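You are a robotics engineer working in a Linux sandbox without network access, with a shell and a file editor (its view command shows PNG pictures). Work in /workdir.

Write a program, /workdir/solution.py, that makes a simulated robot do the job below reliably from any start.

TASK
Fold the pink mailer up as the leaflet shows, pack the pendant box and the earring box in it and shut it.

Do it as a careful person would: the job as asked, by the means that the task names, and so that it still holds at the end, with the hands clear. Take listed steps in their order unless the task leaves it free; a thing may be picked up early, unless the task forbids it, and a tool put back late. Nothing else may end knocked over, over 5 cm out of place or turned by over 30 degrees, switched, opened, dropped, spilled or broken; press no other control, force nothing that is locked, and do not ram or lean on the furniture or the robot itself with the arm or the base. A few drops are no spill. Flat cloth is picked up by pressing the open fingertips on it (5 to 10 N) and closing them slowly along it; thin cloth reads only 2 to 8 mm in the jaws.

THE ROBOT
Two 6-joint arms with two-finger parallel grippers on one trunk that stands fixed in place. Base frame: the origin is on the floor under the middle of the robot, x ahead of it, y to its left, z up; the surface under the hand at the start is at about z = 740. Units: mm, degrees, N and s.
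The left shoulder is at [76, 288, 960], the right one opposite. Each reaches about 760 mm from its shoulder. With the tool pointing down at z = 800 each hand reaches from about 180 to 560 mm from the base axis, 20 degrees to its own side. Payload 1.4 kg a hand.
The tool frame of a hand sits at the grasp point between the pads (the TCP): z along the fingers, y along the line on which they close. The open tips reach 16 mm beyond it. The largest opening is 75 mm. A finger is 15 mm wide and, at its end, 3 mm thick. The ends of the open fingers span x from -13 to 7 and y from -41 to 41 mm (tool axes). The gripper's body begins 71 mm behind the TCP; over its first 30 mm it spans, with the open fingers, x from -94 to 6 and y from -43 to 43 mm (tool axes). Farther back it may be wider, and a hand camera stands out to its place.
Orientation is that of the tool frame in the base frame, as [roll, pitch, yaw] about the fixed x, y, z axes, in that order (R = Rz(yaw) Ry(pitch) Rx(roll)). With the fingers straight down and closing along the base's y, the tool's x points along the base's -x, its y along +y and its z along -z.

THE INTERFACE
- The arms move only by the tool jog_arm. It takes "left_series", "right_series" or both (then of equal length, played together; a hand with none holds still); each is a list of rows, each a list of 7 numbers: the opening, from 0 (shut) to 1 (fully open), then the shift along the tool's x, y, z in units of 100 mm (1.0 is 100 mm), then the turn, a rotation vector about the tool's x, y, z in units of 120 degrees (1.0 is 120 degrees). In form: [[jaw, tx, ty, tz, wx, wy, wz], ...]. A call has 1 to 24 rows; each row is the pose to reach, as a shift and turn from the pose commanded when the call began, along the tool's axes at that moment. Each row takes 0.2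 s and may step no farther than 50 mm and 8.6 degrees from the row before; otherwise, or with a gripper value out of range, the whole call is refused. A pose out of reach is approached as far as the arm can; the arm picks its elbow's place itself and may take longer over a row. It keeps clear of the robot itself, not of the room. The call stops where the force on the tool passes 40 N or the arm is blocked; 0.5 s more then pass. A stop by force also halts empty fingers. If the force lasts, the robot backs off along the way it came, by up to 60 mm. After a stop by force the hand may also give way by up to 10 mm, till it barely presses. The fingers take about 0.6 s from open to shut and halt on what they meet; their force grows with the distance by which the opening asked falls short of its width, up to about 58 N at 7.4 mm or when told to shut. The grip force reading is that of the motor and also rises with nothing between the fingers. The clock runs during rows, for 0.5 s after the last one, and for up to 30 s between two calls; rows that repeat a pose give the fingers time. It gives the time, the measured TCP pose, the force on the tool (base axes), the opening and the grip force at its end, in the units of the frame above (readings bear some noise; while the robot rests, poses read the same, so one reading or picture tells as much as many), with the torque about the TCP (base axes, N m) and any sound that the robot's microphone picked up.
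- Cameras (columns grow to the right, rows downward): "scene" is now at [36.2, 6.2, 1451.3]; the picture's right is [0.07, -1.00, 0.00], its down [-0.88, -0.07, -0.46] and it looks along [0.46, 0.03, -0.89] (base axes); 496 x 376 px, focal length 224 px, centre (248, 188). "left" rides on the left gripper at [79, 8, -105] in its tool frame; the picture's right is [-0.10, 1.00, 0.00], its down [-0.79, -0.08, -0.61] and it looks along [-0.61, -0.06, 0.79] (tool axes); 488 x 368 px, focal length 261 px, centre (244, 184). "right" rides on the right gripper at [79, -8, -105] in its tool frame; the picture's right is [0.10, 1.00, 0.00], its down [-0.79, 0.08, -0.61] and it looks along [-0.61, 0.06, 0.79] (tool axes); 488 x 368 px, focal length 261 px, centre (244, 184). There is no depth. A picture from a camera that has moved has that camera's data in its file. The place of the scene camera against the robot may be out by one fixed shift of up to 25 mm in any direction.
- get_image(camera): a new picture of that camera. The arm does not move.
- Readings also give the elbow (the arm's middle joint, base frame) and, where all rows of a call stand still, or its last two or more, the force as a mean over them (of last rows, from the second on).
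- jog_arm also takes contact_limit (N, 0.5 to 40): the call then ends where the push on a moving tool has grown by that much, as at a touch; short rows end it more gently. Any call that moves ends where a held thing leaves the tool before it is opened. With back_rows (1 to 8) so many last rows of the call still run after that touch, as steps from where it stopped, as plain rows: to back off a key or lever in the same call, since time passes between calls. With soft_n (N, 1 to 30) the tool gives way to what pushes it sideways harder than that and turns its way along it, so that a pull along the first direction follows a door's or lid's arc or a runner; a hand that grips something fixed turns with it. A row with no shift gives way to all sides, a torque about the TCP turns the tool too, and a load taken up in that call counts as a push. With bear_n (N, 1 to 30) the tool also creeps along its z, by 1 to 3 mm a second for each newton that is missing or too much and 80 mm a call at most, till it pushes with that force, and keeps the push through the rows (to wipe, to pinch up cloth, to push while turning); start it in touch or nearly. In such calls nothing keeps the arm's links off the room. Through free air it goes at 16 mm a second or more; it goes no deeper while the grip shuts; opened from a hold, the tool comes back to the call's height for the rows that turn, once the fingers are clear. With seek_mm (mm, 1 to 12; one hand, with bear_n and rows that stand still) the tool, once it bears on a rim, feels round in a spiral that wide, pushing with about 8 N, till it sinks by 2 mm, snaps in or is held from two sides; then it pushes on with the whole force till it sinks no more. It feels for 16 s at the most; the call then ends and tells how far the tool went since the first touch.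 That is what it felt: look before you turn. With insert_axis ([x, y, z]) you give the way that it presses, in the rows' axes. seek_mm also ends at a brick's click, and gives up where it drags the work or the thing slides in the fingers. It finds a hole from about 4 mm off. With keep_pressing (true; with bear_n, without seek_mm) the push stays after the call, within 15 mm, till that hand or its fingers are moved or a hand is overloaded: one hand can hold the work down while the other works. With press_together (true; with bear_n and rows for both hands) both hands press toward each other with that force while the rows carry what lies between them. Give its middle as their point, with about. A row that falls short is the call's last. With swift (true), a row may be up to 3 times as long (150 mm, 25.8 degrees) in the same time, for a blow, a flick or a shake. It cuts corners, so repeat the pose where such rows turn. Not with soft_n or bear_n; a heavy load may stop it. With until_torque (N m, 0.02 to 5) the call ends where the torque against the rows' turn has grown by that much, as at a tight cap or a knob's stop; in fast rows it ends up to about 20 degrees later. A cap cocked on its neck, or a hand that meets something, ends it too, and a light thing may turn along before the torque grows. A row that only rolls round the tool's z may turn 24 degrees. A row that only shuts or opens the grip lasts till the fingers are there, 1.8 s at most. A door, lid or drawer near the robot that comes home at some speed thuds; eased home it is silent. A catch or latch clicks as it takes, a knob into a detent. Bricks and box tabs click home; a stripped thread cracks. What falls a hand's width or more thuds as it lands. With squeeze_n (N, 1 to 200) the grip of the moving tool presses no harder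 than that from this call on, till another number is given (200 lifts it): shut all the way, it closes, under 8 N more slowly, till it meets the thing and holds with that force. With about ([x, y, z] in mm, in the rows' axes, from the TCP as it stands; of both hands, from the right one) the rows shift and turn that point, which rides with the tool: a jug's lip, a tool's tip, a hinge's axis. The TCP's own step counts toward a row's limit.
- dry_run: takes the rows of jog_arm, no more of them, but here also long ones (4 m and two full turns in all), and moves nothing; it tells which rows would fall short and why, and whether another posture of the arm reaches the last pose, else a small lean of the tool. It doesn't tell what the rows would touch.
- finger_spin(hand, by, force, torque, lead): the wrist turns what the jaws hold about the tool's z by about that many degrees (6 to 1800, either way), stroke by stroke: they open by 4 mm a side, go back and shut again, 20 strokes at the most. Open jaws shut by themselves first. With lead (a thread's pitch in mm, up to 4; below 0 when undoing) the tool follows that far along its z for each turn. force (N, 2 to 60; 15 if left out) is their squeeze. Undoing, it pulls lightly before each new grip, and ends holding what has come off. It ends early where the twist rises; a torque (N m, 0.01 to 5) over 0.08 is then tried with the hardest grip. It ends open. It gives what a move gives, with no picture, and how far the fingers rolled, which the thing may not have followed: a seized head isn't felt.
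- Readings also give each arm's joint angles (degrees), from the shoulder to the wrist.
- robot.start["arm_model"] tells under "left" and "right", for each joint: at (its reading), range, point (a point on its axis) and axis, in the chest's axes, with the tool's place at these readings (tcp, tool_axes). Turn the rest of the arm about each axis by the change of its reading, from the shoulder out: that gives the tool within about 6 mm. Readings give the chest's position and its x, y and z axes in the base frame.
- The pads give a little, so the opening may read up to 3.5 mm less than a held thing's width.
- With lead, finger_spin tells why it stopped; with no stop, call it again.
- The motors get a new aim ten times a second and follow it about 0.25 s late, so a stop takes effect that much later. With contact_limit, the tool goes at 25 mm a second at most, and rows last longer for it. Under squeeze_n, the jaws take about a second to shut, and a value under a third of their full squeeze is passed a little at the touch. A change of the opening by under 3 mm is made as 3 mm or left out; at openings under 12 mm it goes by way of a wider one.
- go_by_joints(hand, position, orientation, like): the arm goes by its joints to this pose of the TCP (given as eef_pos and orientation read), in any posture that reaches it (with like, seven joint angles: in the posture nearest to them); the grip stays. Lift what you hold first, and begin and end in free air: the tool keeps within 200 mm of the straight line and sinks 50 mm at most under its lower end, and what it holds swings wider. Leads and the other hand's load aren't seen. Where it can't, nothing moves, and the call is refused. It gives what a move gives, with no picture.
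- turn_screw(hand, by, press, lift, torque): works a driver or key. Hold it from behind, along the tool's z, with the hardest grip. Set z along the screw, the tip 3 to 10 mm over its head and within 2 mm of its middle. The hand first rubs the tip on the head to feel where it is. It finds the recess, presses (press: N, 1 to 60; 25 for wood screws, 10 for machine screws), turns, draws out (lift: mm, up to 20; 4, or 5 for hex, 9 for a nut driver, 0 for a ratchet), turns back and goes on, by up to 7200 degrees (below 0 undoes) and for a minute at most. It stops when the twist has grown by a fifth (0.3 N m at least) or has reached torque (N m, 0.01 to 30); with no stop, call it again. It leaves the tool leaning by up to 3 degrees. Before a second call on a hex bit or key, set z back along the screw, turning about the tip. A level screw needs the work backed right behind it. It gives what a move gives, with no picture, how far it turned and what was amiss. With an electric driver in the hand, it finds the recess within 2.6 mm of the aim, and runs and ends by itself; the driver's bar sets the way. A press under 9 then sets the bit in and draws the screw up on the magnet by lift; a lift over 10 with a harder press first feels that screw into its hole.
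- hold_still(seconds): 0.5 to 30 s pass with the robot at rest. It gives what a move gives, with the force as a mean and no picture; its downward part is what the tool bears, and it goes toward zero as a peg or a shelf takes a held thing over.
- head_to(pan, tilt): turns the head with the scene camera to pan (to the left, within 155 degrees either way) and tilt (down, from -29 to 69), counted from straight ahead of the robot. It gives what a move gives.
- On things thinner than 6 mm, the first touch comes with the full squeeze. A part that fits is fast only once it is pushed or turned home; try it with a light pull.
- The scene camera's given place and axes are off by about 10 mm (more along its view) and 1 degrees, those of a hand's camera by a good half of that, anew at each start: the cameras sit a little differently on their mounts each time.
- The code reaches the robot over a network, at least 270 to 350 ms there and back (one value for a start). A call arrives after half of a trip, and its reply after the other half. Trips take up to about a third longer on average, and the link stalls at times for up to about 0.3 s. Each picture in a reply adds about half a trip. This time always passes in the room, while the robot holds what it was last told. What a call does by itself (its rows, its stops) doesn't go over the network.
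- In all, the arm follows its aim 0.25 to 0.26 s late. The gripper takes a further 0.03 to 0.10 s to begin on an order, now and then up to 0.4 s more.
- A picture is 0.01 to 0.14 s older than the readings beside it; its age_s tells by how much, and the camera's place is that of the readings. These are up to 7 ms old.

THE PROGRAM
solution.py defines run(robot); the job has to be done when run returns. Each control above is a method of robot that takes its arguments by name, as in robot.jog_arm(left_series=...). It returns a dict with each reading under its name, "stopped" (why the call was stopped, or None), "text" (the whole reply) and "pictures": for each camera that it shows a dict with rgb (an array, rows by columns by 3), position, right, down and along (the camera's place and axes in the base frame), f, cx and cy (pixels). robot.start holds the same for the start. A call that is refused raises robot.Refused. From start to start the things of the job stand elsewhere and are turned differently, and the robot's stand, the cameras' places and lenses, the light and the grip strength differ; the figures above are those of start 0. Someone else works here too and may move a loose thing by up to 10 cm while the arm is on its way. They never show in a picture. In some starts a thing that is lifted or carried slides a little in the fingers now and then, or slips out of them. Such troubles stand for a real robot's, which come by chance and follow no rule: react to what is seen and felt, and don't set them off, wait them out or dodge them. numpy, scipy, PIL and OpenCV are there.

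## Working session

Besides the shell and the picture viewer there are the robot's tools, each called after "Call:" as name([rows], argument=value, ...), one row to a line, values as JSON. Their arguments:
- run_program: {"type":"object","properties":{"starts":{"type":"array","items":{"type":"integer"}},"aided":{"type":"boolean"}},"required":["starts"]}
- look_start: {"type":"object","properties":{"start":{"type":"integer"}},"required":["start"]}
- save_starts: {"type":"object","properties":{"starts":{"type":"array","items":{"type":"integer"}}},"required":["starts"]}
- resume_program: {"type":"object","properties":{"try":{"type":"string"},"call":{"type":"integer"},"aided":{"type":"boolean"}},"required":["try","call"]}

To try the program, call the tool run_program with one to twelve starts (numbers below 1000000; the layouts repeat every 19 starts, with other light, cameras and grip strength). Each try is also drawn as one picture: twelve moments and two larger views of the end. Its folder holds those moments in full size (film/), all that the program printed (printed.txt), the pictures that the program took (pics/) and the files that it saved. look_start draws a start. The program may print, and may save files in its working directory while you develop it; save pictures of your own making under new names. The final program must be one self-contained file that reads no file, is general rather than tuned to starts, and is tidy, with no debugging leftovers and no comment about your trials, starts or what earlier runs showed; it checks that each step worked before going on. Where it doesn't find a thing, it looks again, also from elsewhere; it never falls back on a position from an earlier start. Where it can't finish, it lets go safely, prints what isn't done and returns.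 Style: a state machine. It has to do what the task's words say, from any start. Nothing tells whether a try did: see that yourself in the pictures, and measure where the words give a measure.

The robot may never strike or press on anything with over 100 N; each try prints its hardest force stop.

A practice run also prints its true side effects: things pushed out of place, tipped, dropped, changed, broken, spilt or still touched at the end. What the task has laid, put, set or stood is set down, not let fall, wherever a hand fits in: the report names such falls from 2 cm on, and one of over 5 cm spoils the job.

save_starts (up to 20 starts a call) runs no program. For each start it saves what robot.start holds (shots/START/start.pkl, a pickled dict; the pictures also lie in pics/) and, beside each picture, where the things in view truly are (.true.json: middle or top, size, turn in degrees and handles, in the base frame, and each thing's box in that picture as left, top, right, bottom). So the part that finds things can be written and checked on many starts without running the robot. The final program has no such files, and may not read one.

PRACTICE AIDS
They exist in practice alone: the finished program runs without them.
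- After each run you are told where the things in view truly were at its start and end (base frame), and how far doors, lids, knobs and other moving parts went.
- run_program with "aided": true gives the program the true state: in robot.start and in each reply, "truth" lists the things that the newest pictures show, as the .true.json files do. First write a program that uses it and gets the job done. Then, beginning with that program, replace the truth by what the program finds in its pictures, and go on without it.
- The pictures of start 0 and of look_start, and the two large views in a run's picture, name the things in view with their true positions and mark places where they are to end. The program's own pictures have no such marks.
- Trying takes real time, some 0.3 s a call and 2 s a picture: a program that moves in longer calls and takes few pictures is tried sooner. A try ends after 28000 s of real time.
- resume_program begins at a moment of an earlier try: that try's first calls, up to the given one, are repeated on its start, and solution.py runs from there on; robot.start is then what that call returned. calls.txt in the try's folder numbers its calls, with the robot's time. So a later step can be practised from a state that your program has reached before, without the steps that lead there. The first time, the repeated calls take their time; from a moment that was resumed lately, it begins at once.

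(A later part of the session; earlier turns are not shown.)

```bash
cd /workdir; cat src/f_strokes.py dev/harness.py dev/mk.py dev/fake.py dev/o.sh
```

```text
# ---------------------------------------------------------------- planning strokes

LEANS = [(0, 0)] + list(itertools.product((12, 24, 36, 46, 55, 64), range(0, 360, 20)))
POSES = np.array([tool(camera, *lean) for camera in range(0, 360, 15) for lean in LEANS])
FINGER = 3.0         # thickness of a fingertip
ELASTIC = 13.0       # a crease springs back fully from this angle


def corner(axes, way):
    """The point of the shut fingertips that leads when they move that way."""
    lead = np.clip(np.einsum("...i,...ij->...j", way, axes) / .15, -1, 1)
    return vec(1.75 + 6.25 * lead[..., 0], 2 * lead[..., 1], 0)


def lacking(have, need):
    """Cost of having less room than is wanted."""
    return 10 * (np.maximum(need - have, 0) / need) ** 2 + 20 * np.maximum(-have, 0) / need


@dataclass
class Mark:
    """One moment of a stroke: how the mailer stands, where the fingertip is and how it pushes."""
    mailer: Mailer
    place: np.ndarray
    way: np.ndarray
    force: float = 0.0
    gap: float = 0.0     # how far the fingers keep from the card
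    slack: float = 8.0   # how far the tip may stay short of its place because the finger's flank touches first

    def ahead(self, gap=10):
        return replace(self, place=self.place - gap * self.way, force=0, gap=gap)


class Strokes(Motion):
    """Chooses how to hold a hand so that only its fingertips touch the card, and does the basic strokes."""

    def postures(self, hand, places, axes, points=(0, 0, 0)):
        tips = places - np.einsum("...ij,...j->...i", axes, np.asarray(points, float))
        return self.arms[hand].posture(self.mailer.world(tips), self.mailer.axes @ axes)

    def cost(self, hand, postures, jaw, card, untouched=None, others=None, force=(0, 0, 0)):
        """How cramped each posture is, among the card, the other things and the balls `others`."""
        arm, chain = self.arms[hand], Chain(hand, postures)
        commands = postures + (1 / STIFFNESS + FLEX) * chain.torques(chain.tcp + chain.axes @ TIP, force @ self.mailer.axes.T)
        cost = 3 * lacking(np.minimum(joint_margin(postures), joint_margin(commands) + 5), 16)
        cost += lacking(arm.headroom(postures, jaw)[1], 20)
        cost += lacking(np.min(arm.clearance(postures, jaw, np.concatenate([ROBOT_BODY, *self.things.values()])), 0), 30)
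        if np.any(force):
            cost += 3 * lacking(np.min(arm.clearance(commands, jaw, ROBOT_BODY), 0), 15)
            cost += 5 * (norm(Chain(hand, commands).tcp - chain.tcp) / MOST_LEAD) ** 4
        cost += lacking(arm.clearance(postures, jaw, card)[1], 26)
        if untouched is not None and len(untouched):
            cost += lacking(arm.clearance(postures, jaw, untouched)[0], 14)
        if others is not None:
            cost += lacking(np.min(arm.clearance(postures, jaw, others), 0) - 25, 40)
        return cost

    def standing(self, mailer, but=()):
        """The card that stands clear of the table."""
        card = mailer.outline([name for name in PANELS if name not in but] + ["base"])
        return card[card[:, 2] > TABLE + 2 * CARD]

    def best(self, hand, options, touched=(), others=None, bias=0):
        """Of several lists of aims, the one that leaves the most room."""
        costs = np.zeros(len(options)) + bias
        for aims in zip(*options):
            postures = self.postures(hand, *(np.array([getattr(a, k) for a in aims]) for k in ("place", "axes", "point")))
            able = (joint_margin(postures) > 3) & np.isfinite(costs)
            costs[~able] = np.inf
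            if able.any():
                costs[able] += self.cost(hand, postures[able], aims[0].jaw, self.mailer.outline(),
                                         self.standing(self.mailer, touched), others,
                                         np.array([a.force for a in aims])[able])
        self.note(hand, costs.min(), options[costs.argmin()])
        if costs.min() > 150:
            self.explain(hand, options)
            raise Trouble(f"the {hand} hand has no room for its stroke")
        return options[costs.argmin()]

    def plan(self, hand, marks, touched, others=None, poses=POSES):
        """Aims with which the shut fingers push the touched panels through the marks."""
        arm, steps = self.arms[hand], []
        for mark in marks:
            points = corner(poses, mark.way)
            able = joint_margin(self.postures(hand, mark.place, poses, points)) > 4
            axes, points, back = poses[able], points[able], np.full(able.sum(), 40.0)
            pushed = mark.mailer.outline(touched)
            for _ in range(7):
                postures = self.postures(hand, mark.place - back[:, None] * mark.way, axes, points)
                back = np.clip(back - arm.clearance(postures, 0, pushed)[0] + .7 * mark.gap, 0, 40)
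            postures = self.postures(hand, mark.place - back[:, None] * mark.way, axes, points)
            cost = self.cost(hand, postures, 0, mark.mailer.outline(), self.standing(mark.mailer, touched), others,
                             mark.force * mark.way)
            cost += (back / mark.slack) ** 2 + lacking(arm.headroom(postures, 0)[0], 4) + 1e3 * (joint_margin(postures) < 3)
            kept = np.argsort(cost)[:500]
            steps.append([values[kept] for values in (cost, postures, axes, points, back)])
        if min(len(step[0]) for step in steps) == 0:
            raise Trouble(f"the {hand} hand cannot reach the {touched[0]}")
        total, links = steps[0][0], []
        for before, after in zip(steps, steps[1:]):
            change = after[1][:, None] - before[1]
            ways = total + dot(change, change) / 300
            links.append(ways.argmin(1))
            total = ways.min(1) + after[0]
        if total.min() > 150:
            raise Trouble(f"the {hand} hand has no room at the {touched[0]}")
        chosen = [total.argmin()]
        for link in links[::-1]:
            chosen.insert(0, link[chosen[0]])
        aims = [Aim(mark.place - back[k] * mark.way, axes[k], 0, mark.force * mark.way, points[k])
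                for mark, (_, _, axes, points, back), k in zip(marks, steps, chosen)]
        self.note(hand, np.array([s[0][k] for s, k in zip(steps, chosen)]), aims, [s[4][k] for s, k in zip(steps, chosen)])
        return aims

    def swept(self, hand, aims):
        return np.concatenate([self.arms[hand].outline(self.posture(hand, aim), aim.jaw) for aim in aims])

    def mark_on(self, name, angle, point, moment, panel=None):
        """The mark for pushing from outside on a point of the flat blank, with the crease `name` at that angle."""
        mailer = self.mailer.folded({name: angle})
        axes, shift = mailer.frames()[panel or name]
        radius = (vec(*point, 0) - PANELS[name].hinge) @ PANELS[name].outward
        bent = np.clip((angle - self.mailer.folds[name]) / ELASTIC, 0, 1)
        return Mark(mailer, shift + axes @ vec(*point, 0), axes[:, 2], bent * moment / radius)

    # -- holding the card down

    def hold(self, hand, places, card, others, force=20):
        """Pins the mailer to the table with shut fingers, clear of the given card and of the balls `others`."""
        poses = POSES[::3][POSES[::3, 2, 2] < -cos(47)]
        options = [[Aim(vec(*place, CARD), axes, 0, -force * EZ, corner(axes, -EZ))] for place in places for axes in poses]
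        postures = np.concatenate([self.postures(hand, vec(*place, CARD), poses, corner(poses, -EZ)) for place in places])
        able = joint_margin(postures) > 8
        bias = np.tile(8 * (1 + poses[:, 2, 2]), len(places)) + np.where(able, 0, np.inf)
        bias[able] += self.cost(hand, postures[able], 0, card, card)
        aim = replace(self.best(hand, options, others=others, bias=bias)[0], force=0 * EZ)
        self.travel(hand, aim.moved(25 * EZ))
        self.move(**{hand: [aim.moved(3 * EZ)]})
        self.settle(hand, 2)
        self.move(least=2, **{hand: [replace(aim, force=-f * EZ) for f in (3, force / 2, force)]})
        return aim

    def let_go(self, hand, aim):
        self.move(least=2, **{hand: [replace(aim, force=-3 * EZ), aim.moved(25 * EZ)]})

    # -- lifting a flat panel by its edge

    def hook(self, hand, edges, azimuth, angle=30, press=20, squeeze=7):
        """One fingertip pins the card behind a crease while the other draws the panel's edge up."""
        out, axis, half = heading(azimuth), heading(azimuth + 90), 37.0

        def aim(edge, axes, swing=0, width=half, force=0, share=1, jaw=None):
            way = np.sign(axes[:, 1] @ out)
            pin = corner(axes, -EZ) * EX - way * width * EY
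            point = pin + way * width * (1 - share) * EY
            axes = turn(-swing * axis) @ axes
            place = vec(*edge, CARD) - 2 * half * out + axes @ (point - pin)
            return Aim(place, axes, 2 * width if jaw is None else jaw, -force * EZ, point)

        starts = [(edge, turn(2.4 * axis) @ turn(tilt * out) @ tool(azimuth + side), abs(tilt))
                  for edge in edges for tilt in range(-30, 31, 10) for side in (90, -90)]
        options = [[aim(edge, axes, force=press), aim(edge, axes, angle, force=press)] for edge, axes, _ in starts]
        chosen = self.best(hand, options, bias=[(t / 15) ** 2 for *_, t in starts])
        start = next(s[:2] for s, option in zip(starts, options) if option is chosen)
        feeler = aim(*start, -2, share=-1).moved(2.6 * EZ)
        self.travel(hand, feeler.moved(7 * out + 30 * EZ))
        self.move(**{hand: [feeler.moved(7 * out + 3 * EZ)]})
        self.settle(hand)
        self.move(least=3, **{hand: [feeler.moved(7 * out, force=-2.5 * EZ), feeler.moved(-3 * out, force=-2.5 * (EZ + out))]})
        self.show(hand)
        shift = (self.where(hand, feeler.point) - feeler.place) * [1, 1, 0]
        self.move(least=2, **{hand: [aim(*start, force=f, share=s).moved(shift) for f, s in ((press / 2, .2), (press, .6))]})
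        width = min(half, (self.grip(hand, 0, squeeze) or 70) / 2)
        self.show(hand)
        self.move(step=24, **{hand: [aim(*start, swing, width, press, 1, 0).moved(shift) for swing in (0, angle)]})
        self.look_held(hand)
        self.grip(hand, OPEN)
        self.move(**{hand: [aim(*start, .6 * angle).moved(shift), aim(*start, .5 * angle).moved(shift + 45 * EZ)]})

    def scoop(self, name, edge, depth, slope, axes):
        """Aims that slip one finger under a panel's raised edge, tilt the panel to `slope` and close on it."""
        jaw, edge, out = 24, vec(*edge, 0), PANELS[name].outward
        lower = corner(axes, -EZ) * EX - np.sign(axes[2, 1]) * jaw / 2 * EY
        held = self.mailer.folded({name: slope}).place(name, edge - depth * out + CARD / 2 * EZ)
        aim = Aim(edge + 7 * out + FINGER * abs(axes[2, 1]) * EZ, axes, jaw, point=lower)
        return [aim, aim.moved(-13 * out + 1.5 * EZ), replace(aim, place=held, force=EZ - out),
                Aim(held, axes, CARD + 2, EZ - out, lower * EX)]

    def slip_under(self, hand, aims):
        """Feels for the table at the first aim, and goes through the others from just above it."""
        self.travel(hand, aims[0].moved(25 * EZ))
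        self.move(**{hand: [aims[0].moved(5 * EZ)]})
        self.settle(hand)
        self.move(least=4, **{hand: [aims[0].moved(-3 * EZ, force=-1.5 * EZ)]})
        shift = (self.where(hand, aims[0].point) - aims[0].place) * EZ
        print('   table at', shift)
        self.move(least=2, **{hand: [aims[0].moved(shift + 2 * EZ)]})
        self.settle(hand, 1)
        self.show(hand)
        self.move(step=4, least=2, **{hand: [aim.moved(shift) for aim in aims[1:]]})

    def riding(self, aim, name, before, after):
        """Where an aim that rides on a panel comes to when the folds change."""
        (a, p), (b, q) = (self.mailer.folded(folds).frames()[name] for folds in (before, after))
        return replace(aim, place=b @ a.T @ (aim.place - p) + q, axes=b @ a.T @ aim.axes)

    # -- carrying the blank

    def carry(self, x, y, yaw, spot, clamp=5, press=3):
        """Clamps the blank between both hands, by an edge on either side, and slides it over the table."""
        start, goal = self.mailer, Mailer(x, y, yaw, self.mailer.folds)
        aims = {}
        for hand, s in SIDE.items():
            options = []
            for tilt in range(0, 45, 5):
                axes = turn(-tilt * EY) @ tool(180, 11, 90 * s)
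                aim = Aim(vec(spot[0], s * (spot[1] + 1.5), 0), axes, point=(7.5 * min(1, tilt / 10), 0, 0))
                options.append([aim, self.carried(aim, goal)])
            aims[hand] = self.best(hand, options, PANELS, bias=np.arange(len(options)) * .3)[0]
            self.travel(hand, aims[hand].moved((0, 12 * s, 30)))

        def both(make):
            return {hand: make(aims[hand], s) for hand, s in SIDE.items()}

        def along(aim, s):
            poses = np.linspace([start.x, start.y, start.yaw], [x, y, yaw], 9)[1:]
            path = [self.carried(replace(aim, force=(0, -s * clamp, -press)), Mailer(*pose)) for pose in poses]
            way = path[-1].place - aim.place
            return [replace(a, force=a.force + .9 * press * way / max(norm(way), 20)) for a in path]

        self.move(step=6, **both(lambda a, s: [a.moved(12 * s * EY, force=-press * EZ)]))
        self.move(step=3, least=4, **both(lambda a, s: [replace(a, force=(0, -s * f, -press)) for f in (3, clamp + 1)]))
        self.show(*SIDE)
        self.move(step=8, **both(along))
        self.mailer = goal
        self.show(*SIDE)
        self.move(step=8, least=3, **both(lambda a, s: [a.moved(12 * s * EY, force=-EZ), a.moved((0, 24 * s, 8)),
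                                                        a.moved((0, 28 * s, 50))]))

    def carried(self, aim, goal):
        """Where an aim that rides with the mailer comes to when the mailer goes to `goal`."""
        spin = self.mailer.axes.T @ goal.axes
        return replace(aim, place=self.mailer.local(goal.world(aim.place)), axes=spin @ aim.axes, force=spin @ aim.force)


import pickle, base64, builtins, time, traceback
np.set_printoptions(precision=1, suppress=True, linewidth=200)
_out = None
def print(*a):
    global _out
    _out = _out or open('out.txt', 'w')
    _out.write(' '.join(' '.join(str(x) for x in a).replace('[ ', '[').split()) + '\n'); _out.flush()
def short(n): return ''.join(w[0] for w in n.replace('lid wing', 'wing').replace('lid','Lid').split())
class Proxy:
    def __init__(s, robot, calls): s.r, s.n, s.start, s.Refused, s.last, s.log, s.job, s.truth = robot, calls, robot.start, robot.Refused, robot.start, [], None, robot.start.get('truth')
    def __getattr__(s, name):
        def call(**k):
            r = getattr(s.r, name)(**k); s.n += 1
            if name == 'get_image':
                s.truth = r.get('truth'); p = dict(r['pictures'][k['camera']]); p['rgb'] = cv2.imencode('.png', p['rgb'])[1]
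                s.log.append((s.n, k['camera'], p, {h: (a.q, a.opening, a.errors) for h, a in s.job.arms.items()}, s.truth, s.job.mailer and (s.job.mailer.x, s.job.mailer.y, s.job.mailer.yaw, dict(s.job.mailer.folds))))
            elif name != 'dry_run':
                s.last = r
                tx = [l for l in r['text'].split('\n') if l.split(':')[0] not in r and not l.startswith('stops so') and 'allow a turn' not in l and l.strip()]
                tx += [l for l in r['text'].split('\n') if 'short' in l]
                if tx or r['stopped'] or r.get('sound'): print('  TEXT', s.n, r['stopped'], r.get('sound'), tx)
            return r
        return call
def true_mailer(truth, old):
    T = {t['name'].replace('pink mailer ', ''): t for t in truth}
    m = (old or Mailer(400, 100, 0)).folded({k: t['now'] for k, t in T.items() if 'now' in t})
    A, Bw = [], []
    MID = {'front wall': (-85.4, 0), 'back wall': (85.6, 0), 'lid': (169.6, 0), 'tuck flap': (251.5, 0)}
    for h, s in SIDE.items(): MID.update({h + ' front ear': (-84.1, s * 108.7), h + ' back ear': (84.1, s * 108.7), h + ' outer wall': (0, s * 119.8), h + ' wall top': (0, s * 154.7), h + ' inner wall': (0, s * 189.1)})
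    for k, t in T.items():
        if k == 'pink mailer': A += [np.zeros(3)]; Bw += [t['centre']]
        elif k in MID and all(n in T or n == 'base' for n in (PANELS[k].parent, PANELS[PANELS[k].parent].parent or 'base')): A += [m.place(k, (*MID[k], 1.5))]; Bw += [t['centre']]
    if len(A) < 3: return m, T
    A, Bw = np.array(A)[:, :2], np.array(Bw)[:, :2]; a, b = A - A.mean(0), Bw - Bw.mean(0)
    yaw = atan2((a[:, 0] * b[:, 1] - a[:, 1] * b[:, 0]).sum(), (a * b).sum()); c = Bw.mean(0) - turn(yaw * EZ)[:2, :2] @ A.mean(0)
    return replace(m, x=c[0], y=c[1], yaw=yaw), T
def brief(m): return f'{m.x:.1f} {m.y:.1f} {m.yaw:.1f} ' + ' '.join(f'{short(k)}={v:.0f}' for k, v in m.folds.items() if abs(v) > 1.5)
class Dev:
    def peek(s, *cams, keep=True, tag=''):
        truth = []
        for c in cams or ('scene',): s.robot.get_image(camera=c); truth += s.robot.truth or []
        if not truth: return
        m, s.T = true_mailer(truth, s.mailer); p = s.T.get('pink mailer', {})
        print(f'#{s.robot.n} {tag} true', brief(m), f"tilt {p.get('tilt')} z {p['centre'][2]}" if p.get('tilt') else '')
        if not keep: s.mailer = m
        return m
    def show(s, *hands):
        for h in hands:
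            a = s.arms[h]; M = s.mailer.axes; c = Chain(h, a.q); tau = (a.command - a.q - PLAY * a.drift - a.trim) * STIFFNESS; w = 1 / (PLAY * STIFFNESS)
            J = np.array([c.torques(c.tcp + c.axes @ TIP, e) for e in np.eye(3)]).T
            print(f'   {s.robot.n}', h[0], 'at', s.where(h), 'err', (a.tip()[0] - a.tip(a.target)[0]) @ M, 'load', np.linalg.lstsq(J * w[:, None], tau * w, rcond=None)[0] @ M, 'op', a.opening, 'ft', np.array(s.robot.last[h + '_ft_force']).round())
    def mark(s, name):
        d = {k: v for k, v in s.__dict__.items() if k not in ('robot', 'arms', 'mailer')}
        d['_arms'] = {h: a.__dict__ for h, a in s.arms.items()}; d['_mailer'] = s.mailer and s.mailer.__dict__; d['_n'] = s.robot.n
        pickle.dump(d, open(f'mark_{name}.pkl', 'wb')); print(f'== mark {name} call {s.robot.n} t={s.robot.last["time"]:.0f}')
def launch(robot, cls, body):
    d = pickle.loads(base64.b64decode(STATE)) if STATE else None
    p = Proxy(robot, d['_n'] if d else 0)
    if d:
        job = cls.__new__(cls); job.robot = p; job.arms = {}
        for h, v in d.pop('_arms').items(): job.arms[h] = Arm.__new__(Arm); job.arms[h].__dict__.update(v)
        m = d.pop('_mailer'); job.mailer = m and Mailer(**m); job.__dict__.update(d)
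    else: job = cls(p)
    p.job = job
    try: body(job)
    except Exception:
        print(traceback.format_exc()[-900:]); builtins.print('FAILED', traceback.format_exc()[-300:])
    finally: pickle.dump(p.log, open('log.pkl', 'wb'))
def describe(R):
    lean = np.degrees(np.arccos(np.clip(-R[2, 2], -1, 1))); toward = atan2(-R[1, 2], -R[0, 2]) % 360
    x = turn(-lean * heading(toward + 90)) @ R[:, 0]
    return f'c{atan2(x[1], x[0]) % 360:.0f} l{lean:.0f} t{toward:.0f}'
class Dev2(Dev):
    def note(s, hand, cost, aims, back=()):
        a, o = s.arms[hand], s.arms[OTHER[hand]]; Q = np.array([s.posture(hand, m) for m in aims]); J = np.array([m.jaw for m in aims]); d = [describe(m.axes) for m in aims]
        def low(v): return f'{v.min():.0f}@{v.argmin()}'
        print('plan', hand[0], 'cost', np.round(np.sum(cost), 1), *[x for i, x in enumerate(d) if i == 0 or x != d[i - 1] and (i % 2 == 0 or i == len(d) - 1)], '| jm', low(joint_margin(Q)), 'table', low(a.headroom(Q, J.max())[1]), 'body', low(np.min(a.clearance(Q, J, np.concatenate([ROBOT_BODY, *s.things.values()])), 0)),
              'card', low(a.clearance(Q, J, s.mailer.outline())[1]), 'arm', low(np.min(a.clearance(Q, J, o.outline(o.q, o.jaw)), 0)), *(['back', np.round(back).astype(int)] if len(back) else [aims[0].place]))
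    def explain(s, h, options):
        for aims in options[:16]:
            Q = np.array([s.posture(h, m) for m in aims]); jm = joint_margin(Q); k = jm.argmin(); print('  opt', jm.astype(int), Q[k].astype(int), describe(aims[k].axes))
    def look_held(s, h): s.show(h); s.peek(h, tag='held')
    def see(s, expect={}, cams=('scene',), tag=''):
        s.mailer = s.mailer.folded(expect); s.peek(*cams, keep=False, tag=tag)
    def begin(s):
        for h in SIDE: s.arms[h].errors = np.array(CAL[h]); s.arms[h].errors[14] -= 1.2 * SIDE[h]
        s.peek('scene', keep=False)
FAKE = False
L, Rr = 'left', 'right'
"""mk.py experiment [run mark]: builds solution.py; with a mark, for resuming."""
import sys,glob,base64,pickle,os
os.chdir('/workdir')
src=''.join(open(f).read() for f in sorted(glob.glob('src/[a-y]_*.py'))); state=''; mark=''
if len(sys.argv)>2:
    run=glob.glob(f'runs/{int(sys.argv[2]):03d}_*')[0]; mark=sys.argv[3]; b=open(f'{run}/mark_{mark}.pkl','rb').read(); state=base64.b64encode(b).decode(); print('resume',os.path.basename(run),'call',pickle.loads(b)['_n'])
open('solution.py','w').write(src+f'STATE={state!r}\nMARK={mark!r}\n'+open('dev/c4.py').read()+open('dev/harness.py').read()+open('dev/xlib.py').read()+open(f'dev/{sys.argv[1]}.py').read())
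import sys,pickle,json,os,runpy,types,numpy as np
sys.path.insert(0,'/workdir/dev')
from kin import *
class Fake:
    class Refused(Exception): pass
    def __init__(s,n):
        s.start=pickle.load(open(f'/workdir/shots/{n}/start.pkl','rb')); s.truth=[]
        for c in ('scene','left','right'): s.truth+=json.load(open(f'/workdir/shots/{n}/pics/000_{c}.true.json'))['things']
        s.start['truth']=s.truth; s.t=0; s.n=0; s.op={h:75 for h in SIDE}; s.P={}
    def reply(s,job):
        r=dict(s.start,time=s.t,stopped=None,text='')
        for h,a in job.arms.items():
            p,R=fk(h,a.target); r[h+'_eef_pos']=list(p); r[h+'_orientation']=list(Rot.from_matrix(R).as_euler('xyz',degrees=True)); r[h+'_opening']=max(a.jaw,getattr(job,'fake_hold',0))
        return r
    def jog_arm(s,**k):
        s.n+=1; s.t+=max(len(v) for n,v in k.items() if 'series' in n)*.2+.8
        return s.reply(sys._getframe(1).f_locals['s'].job)
    def hold_still(s,seconds): s.t+=seconds; return s.reply(sys._getframe(1).f_locals['s'].job)
    def get_image(s,camera): return dict(pictures=s.start['pictures'],truth=s.truth if s.n==0 and not s.resumed else None)
if __name__=='__main__':
    os.chdir('/tmp'); f=Fake(int(sys.argv[1]) if len(sys.argv)>1 else 4); m=types.ModuleType('sol'); sys.modules['sol']=m
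    exec(compile(open('/workdir/solution.py').read(),'solution.py','exec'),m.__dict__); f.resumed=bool(m.STATE); m.FAKE=True; m.run(f); print('fake end',f.n,'calls',round(f.t),'s')
#!/bin/bash
cd /workdir; R=$(ls -d runs/* | sort -V | tail -1); cat $R/out.txt | grep -E "${1:-.}" | sed -E "s/ (${3:-xxx})=-?[0-9]+//g" | cut -c1-${2:-170}
```

```bash
cd /workdir; sed -n 1,230p dev/xlib.py
```

```text
class X(Strokes, Dev2):
    def lift(s, h, wing, edge, wall, force, squeeze, places, skews, twists, depth=25):
        k = SIDE[h]; options = []
        def folds(a): return {wing: 40, wall: a, **({'lid': 6 * min(1, a / 13)} if wall == 'back wall' else {})}
        def ride(aim, a, twist):
            r = s.riding(aim, wing, {wing: 40}, folds(a))
            return replace(r, jaw=0, axes=r.axes @ turn(twist * a / 90 * EY), force=force * s.mailer.folded(folds(a)).frames()[wing][0][:, 2])
        for skew, twist in itertools.product(skews, twists):
            aims = s.scoop(wing, edge, depth, 40, tool(180, 50, 90 * k) @ turn(skew * EY))
            options.append(aims + [ride(aims[-1], a, twist) for a in (13, 30, 50, 70, 96)])
        aims = s.best(h, options, [wing])
        card = np.concatenate([s.standing(s.mailer.folded({wall: a})) for a in (60, 98)])
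        hold = s.hold(OTHER[h], places, card, s.swept(h, aims[2::2]))
        s.slip_under(h, aims[:4]); s.grip(h, 0, squeeze); s.look_held(h)
        s.move(step=10, **{h: aims[4:7]}); s.show(h); s.peek(h, 'scene')
        s.move(step=10, **{h: aims[7:]}); s.show(h); s.peek(h, 'scene')
        rest = replace(aims[6], force=(0, 0, 0))
        s.move(**{h: [replace(aims[7], force=(0, 0, 0)), rest]}); s.move(least=3, **{h: [replace(rest, jaw=40), rest.drawn_back(50, jaw=40)]})
        s.let_go(OTHER[h], hold)
    def clasp(s, h):
        k = SIDE[h]; options = []; up = s.mailer.folded({'front wall': 90})
        for y, lean, cam in itertools.product((25, 35, 45), (0, 10, 20, 30, 40), (90, -90)):
            axes = turn(-3 * EY) @ tool(cam, lean, 90 * k); way = np.sign(axes[0, 1]); tip = corner(axes, -EZ) * EX
            options.append([Aim(vec(x, k * y, CARD), axes, jaw, point=tip + way * jaw / 2 * EY) for x, jaw in ((-48, 66), (-51, 3))])
        others = balls(s.mailer.world(sheet(vec(-100, 0, 60), 200 * EX, 200 * EZ, 20)), -10)
        wide, shut = s.best(h, options, ['front wall'], others)
        s.travel(h, wide.moved(70 * EZ)); s.move(**{h: [wide.moved(5 * EZ)]}); s.settle(h, 2)
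        s.move(least=3, **{h: [replace(wide, force=-4 * EZ)]}); s.show(h)
        s.move(step=2.5, **{h: [replace(shut, force=-4 * EZ)]}); s.grip(h, 0, 40); s.show(h)
        s.move(least=3, **{h: [replace(shut, jaw=0, force=-16 * EZ)]}); s.show(h)
    def now(s, h):
        tip, axes = s.arms[h].tip(s.arms[h].target)
        return Aim(s.mailer.local(tip), s.mailer.axes.T @ axes, s.arms[h].jaw)
    def drag(s, h, x, y, yaw):
        aim = s.now(h); off = s.where(h) - aim.place; start = s.mailer; aim = aim.moved(off * [1, 1, 0])
        s.move(least=2, **{h: [replace(aim, force=-2 * EZ)]})
        s.move(step=10, **{h: [s.carried(replace(aim, force=-2 * EZ), Mailer(*p)) for p in np.linspace([start.x, start.y, start.yaw], [x, y, yaw], 5)[1:]]})
        s.mailer = Mailer(x, y, yaw, start.folds); s.move(least=3, **{h: [replace(aim, force=-16 * EZ)]}); s.show(h)
    def on(s, h, x, front, o, phi, r, out, jaw, force, finger):
        k = SIDE[h]; names = [f'{h} {n}' for n in ('outer wall', 'wall top', 'inner wall')]
        axes, shift = s.mailer.folded(dict(zip(names, (o, phi / 2, phi / 2)))).frames()[names[2]]
        return Aim(shift + axes @ vec(x, k * (INNER_HINGE + r), 0), turn(-k * out * EX) @ tool(180, front, 180), jaw, force * axes[:, 2], vec(2, finger * k * jaw / 2, 0))
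    def raise_wall(s, h):
        k = SIDE[h]; names = [f'{h} {n}' for n in ('outer wall', 'wall top', 'inner wall')]; options = []
        for x, front in itertools.product((-10, 0), (20, 26, 32, 38)):
            aims = s.scoop(names[2], (x, k * WALL_END), 20, 20, tool(180, 52, 90 * k))[:2]
            aims += [s.on(h, x, front * sh, o, phi, 44, out, 26, .8, 1) for o, phi, out, sh in ((0, 18, 52, 0), (12, 22, 52, 0), (30, 24, 50, .3), (50, 24, 44, .6), (70, 24, 36, 1), (90, 26, 30, 1), (90, 55, 26, 1))]
            options.append(aims)
        o = s.arms[OTHER[h]]
        aims = s.best(h, options, names + [f'{h} front ear', f'{h} back ear'], o.outline(o.q, 0))
        s.slip_under(h, aims[:4]); s.look_held(h)
        s.move(step=10, **{h: aims[4:]}); s.look_held(h)
        s.move(step=12, **{h: [replace(a, force=0 * EZ) for a in (aims[-2], aims[-3], aims[-3].drawn_back(45))]})
    def roll(s, h):
        k = SIDE[h]; names = [f'{h} {n}' for n in ('outer wall', 'wall top', 'inner wall')]; options = []
        o0, phi0 = s.mailer.folds[names[0]], s.mailer.folds[names[1]] + s.mailer.folds[names[2]]
        for x, front in itertools.product((-10, 0, 8), (30, 36, 42)):
            aims = [s.on(h, x, front, o, phi, 42, out, 74, f, -1) for o, phi, out, f in ((o0 - 12, phi0, 20, 0), (o0 + 10, phi0, 20, .8), (90, phi0 + 12, 15, 1), (90, 65, 8, 1.7), (90, 90, 0, 2), (90, 112, 0, 2), (90, 135, 0, 2))]
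            aims += [Aim(vec(x, k * 84.5, 32), tool(180, front, 180), 70, point=vec(2, 0, 0))]
            options.append(aims)
        o = s.arms[OTHER[h]]
        aims = s.best(h, options, names + [f'{h} front ear', f'{h} back ear'], o.outline(o.q, 0))
        s.travel(h, aims[0]); s.move(step=8, **{h: aims[1:5]}); s.look_held(h)
        s.move(step=6, **{h: aims[5:]}); s.look_held(h)
        s.grip(h, 0, 16); s.look_held(h)
        s.mailer = s.mailer.folded(dict.fromkeys(names, 90))
    def both_ears(s, h):
        k = SIDE[h]; o = s.arms[OTHER[h]]; options = []; b0 = s.mailer.folds['back wall']; keep = s.mailer
        def top(name, wall, angle, r):
            hgt = np.interp(r, [0, 25.6, 50.3], [115.2, 113.6, 99.3]) * (1 if 'back' in name else -1)
            return keep.folded({wall: angle, name: 90}).place(name, (hgt, k * (EAR_HINGE + r), 1.5))
        def aim(b, rf, rb, lean, **kw):
            f, p = top(f'{h} front ear', 'front wall', 92, rf), top(f'{h} back ear', 'back wall', b, rb); d = p - f
            return Aim((f + p) / 2, turn(-atan2(d[2], d[0]) * EY) @ tool(90 * k, lean, 90 * k), norm(d) - 4, point=vec(6, 0, -13), **kw)
        for rf, rb, lean in itertools.product((10, 20, 30, 40), (30, 36), (50, 56, 62)):
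            options.append([aim(b0, rf, rb, lean), aim(85, rf, rb, lean), aim(93, rf, rb, lean)])
        s.mailer = keep.folded({'back wall': 92})
        aims = s.best(h, options, [f'{h} front ear', f'{h} back ear', 'front wall'], o.outline(o.q, 0)); s.mailer = keep
        print([a.jaw for a in aims])
        s.travel(h, aims[0].moved(25 * EZ)); s.move(**{h: [aims[0].moved(5 * EZ)]}); s.settle(h, 1.5)
        s.move(least=3, **{h: [replace(aims[0], force=-7 * EZ)]}); s.look_held(h)
        s.move(step=1.5, **{h: [replace(a, force=-10 * EZ) for a in aims[1:]]}); s.look_held(h)
        s.move(least=3, **{h: [replace(aims[-1], force=-18 * EZ)]}); s.look_held(h)
    def push(s, h, marks, aims, rest, more=()):
        s.travel(h, aims[0]); s.settle(h, 2.5)
        s.move(step=7, **{h: aims[1:]}); s.show(h); s.peek(h, 'scene', tag='held')
        for f in more:
            s.move(least=3, **{h: [replace(aims[-1], force=f * marks[-1].way)]}); s.show(h); s.peek(h, 'scene', tag=f'held {f}')
        s.move(step=14, **{h: [replace(a, force=(0, 0, 0)) for a in aims[-2:rest:-1]] + [aims[rest].moved(-8 * marks[rest].way, force=(0, 0, 0))]})
class Y(X):
    def overfold(s, h, name, points, touched, holds, last=168, then=None, bend=False):
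        b = s.mailer.folds[name]; keep = s.mailer
        wall = lambda a: np.interp(a, [130, 150, 165], [140, 850, 1050])
        marks = [s.mark_on(name, a, p, wall(a)) for a, p in zip((b, *np.linspace(b + 15, 130, 3), 145, 158, last), points)]
        ears = {f'{k} {name.split()[0]} ear': -70 for k in SIDE}; after = {'lid': -20} if bend else {}
        if bend: marks[-2:] = [replace(m, mailer=m.mailer.folded({'lid': a})) for m, a in zip(marks[-2:], (-20, -36))]
        s.mailer = keep.folded({**dict.fromkeys(ears, -42), **after})
        out = [s.mark_on(name, a, p, 0) for a, p in zip((135, 112, 100), points[2::-1])]; out[-1] = out[-1].ahead(25); s.mailer = keep
        marks[0] = marks[0].ahead(); aims = s.plan(h, marks + out, touched); aims, out = aims[:-3], aims[-3:]
        hold = s.hold(OTHER[h], holds, np.concatenate([s.standing(m.mailer) for m in marks]), s.swept(h, aims))
        s.travel(h, aims[0]); s.settle(h, 2.5)
        s.move(step=7, **{h: aims[1:-1]}); s.move(step=4, **{h: aims[-1:]}); s.show(h); s.peek(h, 'scene', tag='held')
        if not bend:
            s.move(step=8, **{h: [replace(aims[-4], force=2 * marks[-4].way)]}); s.peek(h, tag='back')
            s.move(step=5, **{h: aims[-3:]}); s.show(h); s.peek(h, tag='held')
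            s.move(least=3, **{h: [aims[-1].moved(8 * EX)]}); s.show(h); s.peek(h, tag='held')
            s.move(least=3, **{h: [aims[-1].moved(-12 * EX)]}); s.show(h); s.peek(h, tag='held')
        if then:
            s.let_go(OTHER[h], hold); s.mailer = keep.folded({name: 162, **ears}); then(OTHER[h])
        s.move(step=12, **{h: [replace(aims[-2], force=0 * EZ)] + out})
        s.mailer = s.mailer.folded({name: 98, **dict.fromkeys(ears, -40)}); s.park(h); s.see(cams=('scene', h))
        if not then: s.let_go(OTHER[h], hold)
        s.park(OTHER[h]); s.see(cams=('scene', h))
    def inner_mark(s, name, angle, point, moment, panel=None):
        m = s.mark_on(name, angle, point, moment, panel); r = (vec(*point, 0) - PANELS[name].hinge) @ PANELS[name].outward
        return replace(m, place=m.place + CARD * m.way, way=-m.way, force=np.clip((s.mailer.folds[name] - angle) / ELASTIC, 0, 1) * moment / r)
    def lid_back(s, h):
        k = SIDE[h]; o = s.arms[OTHER[h]]; wing = f'{h} lid wing'; keep = s.mailer; w0 = keep.folds[wing]
        first = replace(s.inner_mark(wing, w0, (185, k * 122), 0).ahead(8), slack=20)
        marks = [replace(first, place=first.place + 30 * k * EY, gap=0), first, replace(s.inner_mark(wing, -25, (185, k * 105), 50), slack=15)]
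        s.mailer = keep.folded({wing: -55}); marks += [s.inner_mark('lid', a, (188, k * 73), 120) for a in (-3, -15, -30, -45)]; s.mailer = keep
        aims = s.plan(h, marks, [wing, 'lid'], o.outline(o.q, 0))
        s.travel(h, aims[0]); s.settle(h, 2.5); s.move(step=8, **{h: aims[1:]}); s.show(h); s.peek('scene', tag='held')
        s.move(step=12, **{h: [replace(a, force=0 * EZ) for a in aims[-2:-4:-1]] + [aims[-3].moved(80 * k * EY + 10 * EZ, force=0 * EZ)]})
        s.mailer = s.mailer.folded({'lid': -22, wing: -20}); s.park(h)
    def lift_front(s, h):
        k = SIDE[h]; options = []; ear, wall = f'{h} front ear', 'front wall'; force = 4
        def ride(aim, a, e, twist):
            r = s.riding(aim, ear, {ear: 40}, {ear: e, wall: a})
            frames = s.mailer.folded({ear: e, wall: a}).frames()
            return replace(r, jaw=0, axes=r.axes @ turn(twist * a / 90 * EY), force=np.interp(e, [0, 40], [2.5, force]) * frames[ear][0][:, 2])
        for skew, twist in itertools.product((-30, -15, 0, 15), (0, -15, -30, -45, -60)):
            aims = s.scoop(ear, (-104, k * 130), 35, 40, tool(180, 50, 90 * k) @ turn(skew * EY))
            options.append(aims + [ride(aims[-1], a, e, twist) for a, e in ((13, 40), (30, 38), (50, 28), (70, 16), (90, 4), (93, -8), (94, -20))])
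        aims = s.best(h, options, [ear])
        card = np.concatenate([s.standing(s.mailer.folded({wall: a})) for a in (60, 98)])
        hold = s.hold(OTHER[h], [(-20, -k * y) for y in (30, 55)], card, s.swept(h, aims[2::2]))
        s.slip_under(h, aims[:4]); s.grip(h, 0, 20); s.look_held(h)
        s.move(step=10, **{h: aims[4:9]}); s.show(h); s.peek(h, 'scene')
        s.move(step=10, **{h: aims[9:]}); s.show(h); s.peek(h, 'scene')
        rest = replace(ride(aims[3], 55, 0, 0), axes=aims[-1].axes, force=0 * EZ)
        s.move(**{h: [rest]}); s.move(least=3, **{h: [replace(rest, jaw=40), rest.drawn_back(50, jaw=40)]})
        s.let_go(OTHER[h], hold)
class Z(Y):
    def insist(s, h, aim, way, within=4, most=6):
        extra = 0
        for _ in range(3):
            miss = (aim.place - s.where(h, aim.point)) @ way
            if miss < within or extra >= most: break
            extra = min(most, extra + .2 * miss)
            s.move(least=4, **{h: [replace(aim, force=aim.force + extra * way)]}); s.show(h)
    def stroke(s, h, marks, touched):
        o = s.arms[OTHER[h]]
        return s.plan(h, marks, touched, o.outline(o.q, o.jaw))
    def overfold(s, h, name, points, touched, holds, then=None):
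        b = s.mailer.folds[name]; keep = s.mailer
        wall = lambda a: np.interp(a, [130, 150, 165], [140, 800, 950])
        marks = [s.mark_on(name, a, p, wall(a)) for a, p in zip((b, *np.linspace(b + 15, 130, 3), 145, 158, 168), points)]
        ears = {f'{k} {name.split()[0]} ear': -70 for k in SIDE}; after = {'lid': -28} if then else {}
        marks[-1] = replace(marks[-1], mailer=marks[-1].mailer.folded({}))
        s.mailer = keep.folded({**dict.fromkeys(ears, -42), **after})
        out = [s.mark_on(name, a, p, 0) for a, p in zip((135, 112, 100), points[3:0:-1])]; out[-1] = out[-1].ahead(25); s.mailer = keep
        marks[0] = marks[0].ahead(); aims = s.plan(h, marks + out, touched); aims, out = aims[:-3], aims[-3:]
        hold = s.hold(OTHER[h], holds, np.concatenate([s.standing(m.mailer) for m in marks]), s.swept(h, aims))
        s.travel(h, aims[0]); s.settle(h, 2.5)
        s.move(step=7, **{h: aims[1:-2]})
        for k in range(3):
            s.move(step=5, **{h: [aims[-2], aims[-1].moved(5 * marks[-1].mailer.frames()[name][0] @ PANELS[name].outward)]}); s.show(h); s.peek(h, tag='held')
            if (aims[-1].place - s.where(h, aims[-1].point))[2] > -5 or k == 2: break
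            s.move(step=8, **{h: [replace(aims[-4], force=2 * marks[-4].way)]})
        if then:
            s.move(least=2, **{h: [replace(aims[-1], force=12 * marks[-1].way)]})
            s.let_go(OTHER[h], hold); s.mailer = keep.folded({name: 160, **ears}); then(OTHER[h])
        s.move(step=12, **{h: [replace(aims[-2], force=0 * EZ)] + out})
        s.mailer = s.mailer.folded({name: 98, **dict.fromkeys(ears, -40)}); s.park(h); s.see(cams=('scene', h))
        if not then: s.let_go(OTHER[h], hold)
        s.park(OTHER[h]); s.see(cams=('scene', h))
    def lid_back(s, h):
        k = SIDE[h]; wing = f'{h} lid wing'; keep = s.mailer; w0 = keep.folds[wing]
        first = replace(s.inner_mark(wing, w0, (185, k * 122), 0).ahead(8), slack=20)
        marks = [replace(first, place=first.place + 30 * k * EY, gap=0), first, replace(s.inner_mark(wing, -25, (185, k * 105), 50), slack=15)]
        s.mailer = keep.folded({wing: -55}); marks += [s.inner_mark('lid', a, (188, k * 73), 220) for a in (-3, -18, -34, -50)]; s.mailer = keep
        aims = s.stroke(h, marks, [wing, 'lid'])
        s.travel(h, aims[0]); s.settle(h, 2.5); s.move(step=8, **{h: aims[1:]}); s.show(h); s.insist(h, aims[-1], marks[-1].way); s.peek('scene', tag='held')
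        s.move(step=12, **{h: [replace(a, force=0 * EZ) for a in aims[-2:-4:-1]] + [aims[-3].moved(80 * k * EY + 10 * EZ, force=0 * EZ)]})
        s.mailer = s.mailer.folded({'lid': -22, wing: -20}); s.park(h)
    def pin(s, h, places, others=None):
        options = [[Aim(vec(*p, CARD), axes, 0, -20 * EZ, corner(axes, -EZ))] for p in places for axes in POSES[::2] if axes[2, 2] < -.7]
        return s.hold(h, replace(s.best(h, options, others=others)[0], force=0 * EZ), 20)
    def ears(s, h):
        k = SIDE[h]
        for n, x in ((f'{h} back ear', 75), (f'{h} front ear', -82)):
            b = s.mailer.folds[n]
            marks = [s.mark_on(n, a, (x, k * 124), 45) for a in (b, *np.linspace(b + 15, 166, 11))]
            marks[0] = marks[0].ahead(); aims = s.stroke(h, marks, [n])
            s.push(h, marks, aims, -6); s.see({n: 85}, (h, 'scene'))
    def nudge(s, h, name):
        k = SIDE[h]; b = min(s.mailer.folds[name], 88); p = (104 * PANELS[name].outward[0], k * 62)
        marks = [s.mark_on(name, b, p, 0).ahead(12), replace(s.mark_on(name, 94, p, 0), force=1.5)]
        aims = s.stroke(h, marks, [name, f'{h} {name.split()[0]} ear'])
        s.travel(h, aims[0]); s.settle(h, 2.5); s.move(step=5, **{h: aims[1:]}); s.look_held(h)
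        s.move(**{h: aims[:1]}); s.see({name: 92}, ('scene', h))
class W(Z):
    def latch(s, h):
        k = SIDE[h]; a = s.now(h); x = a.place[0]
        s.grip(h, 56, 200)
        a = replace(a, place=vec(x, k * 84.5, 12), jaw=56, force=-3 * EZ)
        s.move(step=5, **{h: [a]}); s.grip(h, 0, 40); s.look_held(h)
        s.grip(h, 30, 200); a = replace(a, force=0 * EZ, jaw=30)
        s.move(**{h: [a.drawn_back(75)]})
        top = Aim(vec(0, k * 84.5, 67), a.axes, 3, point=corner(a.axes, -EZ) * EX)
        s.move(least=3, **{h: [top.moved(10 * EZ)]}); s.settle(h, 2)
        s.move(least=3, **{h: [replace(top, force=-f * EZ) for f in (3, 12)]}); s.look_held(h); print([l for l in s.robot.last['text'].split('\n') if 'ound' in l or 'lick' in l])
        s.move(least=3, **{h: [top, top.moved(15 * EZ)]}); s.look_held(h)
    def take_wall(s, h, press=12):
        k = SIDE[h]; o = s.arms[OTHER[h]]; names = [f'{h} {n}' for n in ('outer wall', 'wall top', 'inner wall', 'front ear', 'back ear')]
        options = [[Aim(vec(x, k * 84.5, 40), turn(-k * out * EX) @ tool(cam, front, 180), 30, -press * EZ)] for x in (-20, -10, 0) for front in (10, 20, 30, 40) for out in (0,) for cam in (180, 0)]
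        a = replace(s.best(h, options, names, o.outline(o.q, 0))[0], force=0 * EZ)
        s.travel(h, a.drawn_back(45)); s.settle(h, 2); s.move(**{h: [a]}); s.settle(h, 1.5); s.grip(h, 0, 200); a = replace(a, jaw=0)
        s.move(least=3, **{h: [replace(a, force=-press * EZ)]}); s.look_held(h)
    def unhand(s, h, jaw=26):
        a = s.now(h); s.move(least=3, **{h: [a]}); s.grip(h, jaw, 200); s.move(**{h: [a.moved(70 * EZ, jaw=jaw)]})
    def wing_back(s, h):
        k = SIDE[h]; wing = f'{h} lid wing'; w0 = s.mailer.folds[wing]
        marks = [s.inner_mark(wing, a, (182, k * 120), 70) for a in (w0, w0 - 15, -15, -35, -50)]; marks[0] = marks[0].ahead()
        aims = s.stroke(h, marks, [wing]); s.push(h, marks, aims, 1); s.see({wing: -5}, (h, 'scene'))
    def raise_wall(s, h, press=12):
        k = SIDE[h]; g = OTHER[h]; names = [f'{h} {n}' for n in ('outer wall', 'wall top', 'inner wall')]; options = []
        for x, front in itertools.product((-10, 0), (20, 26, 32, 38)):
            under = replace(s.on(h, x, 0, 0, 0, 46, 52, 44, 0, 1), force=0 * EZ).moved(8 * EZ)
```

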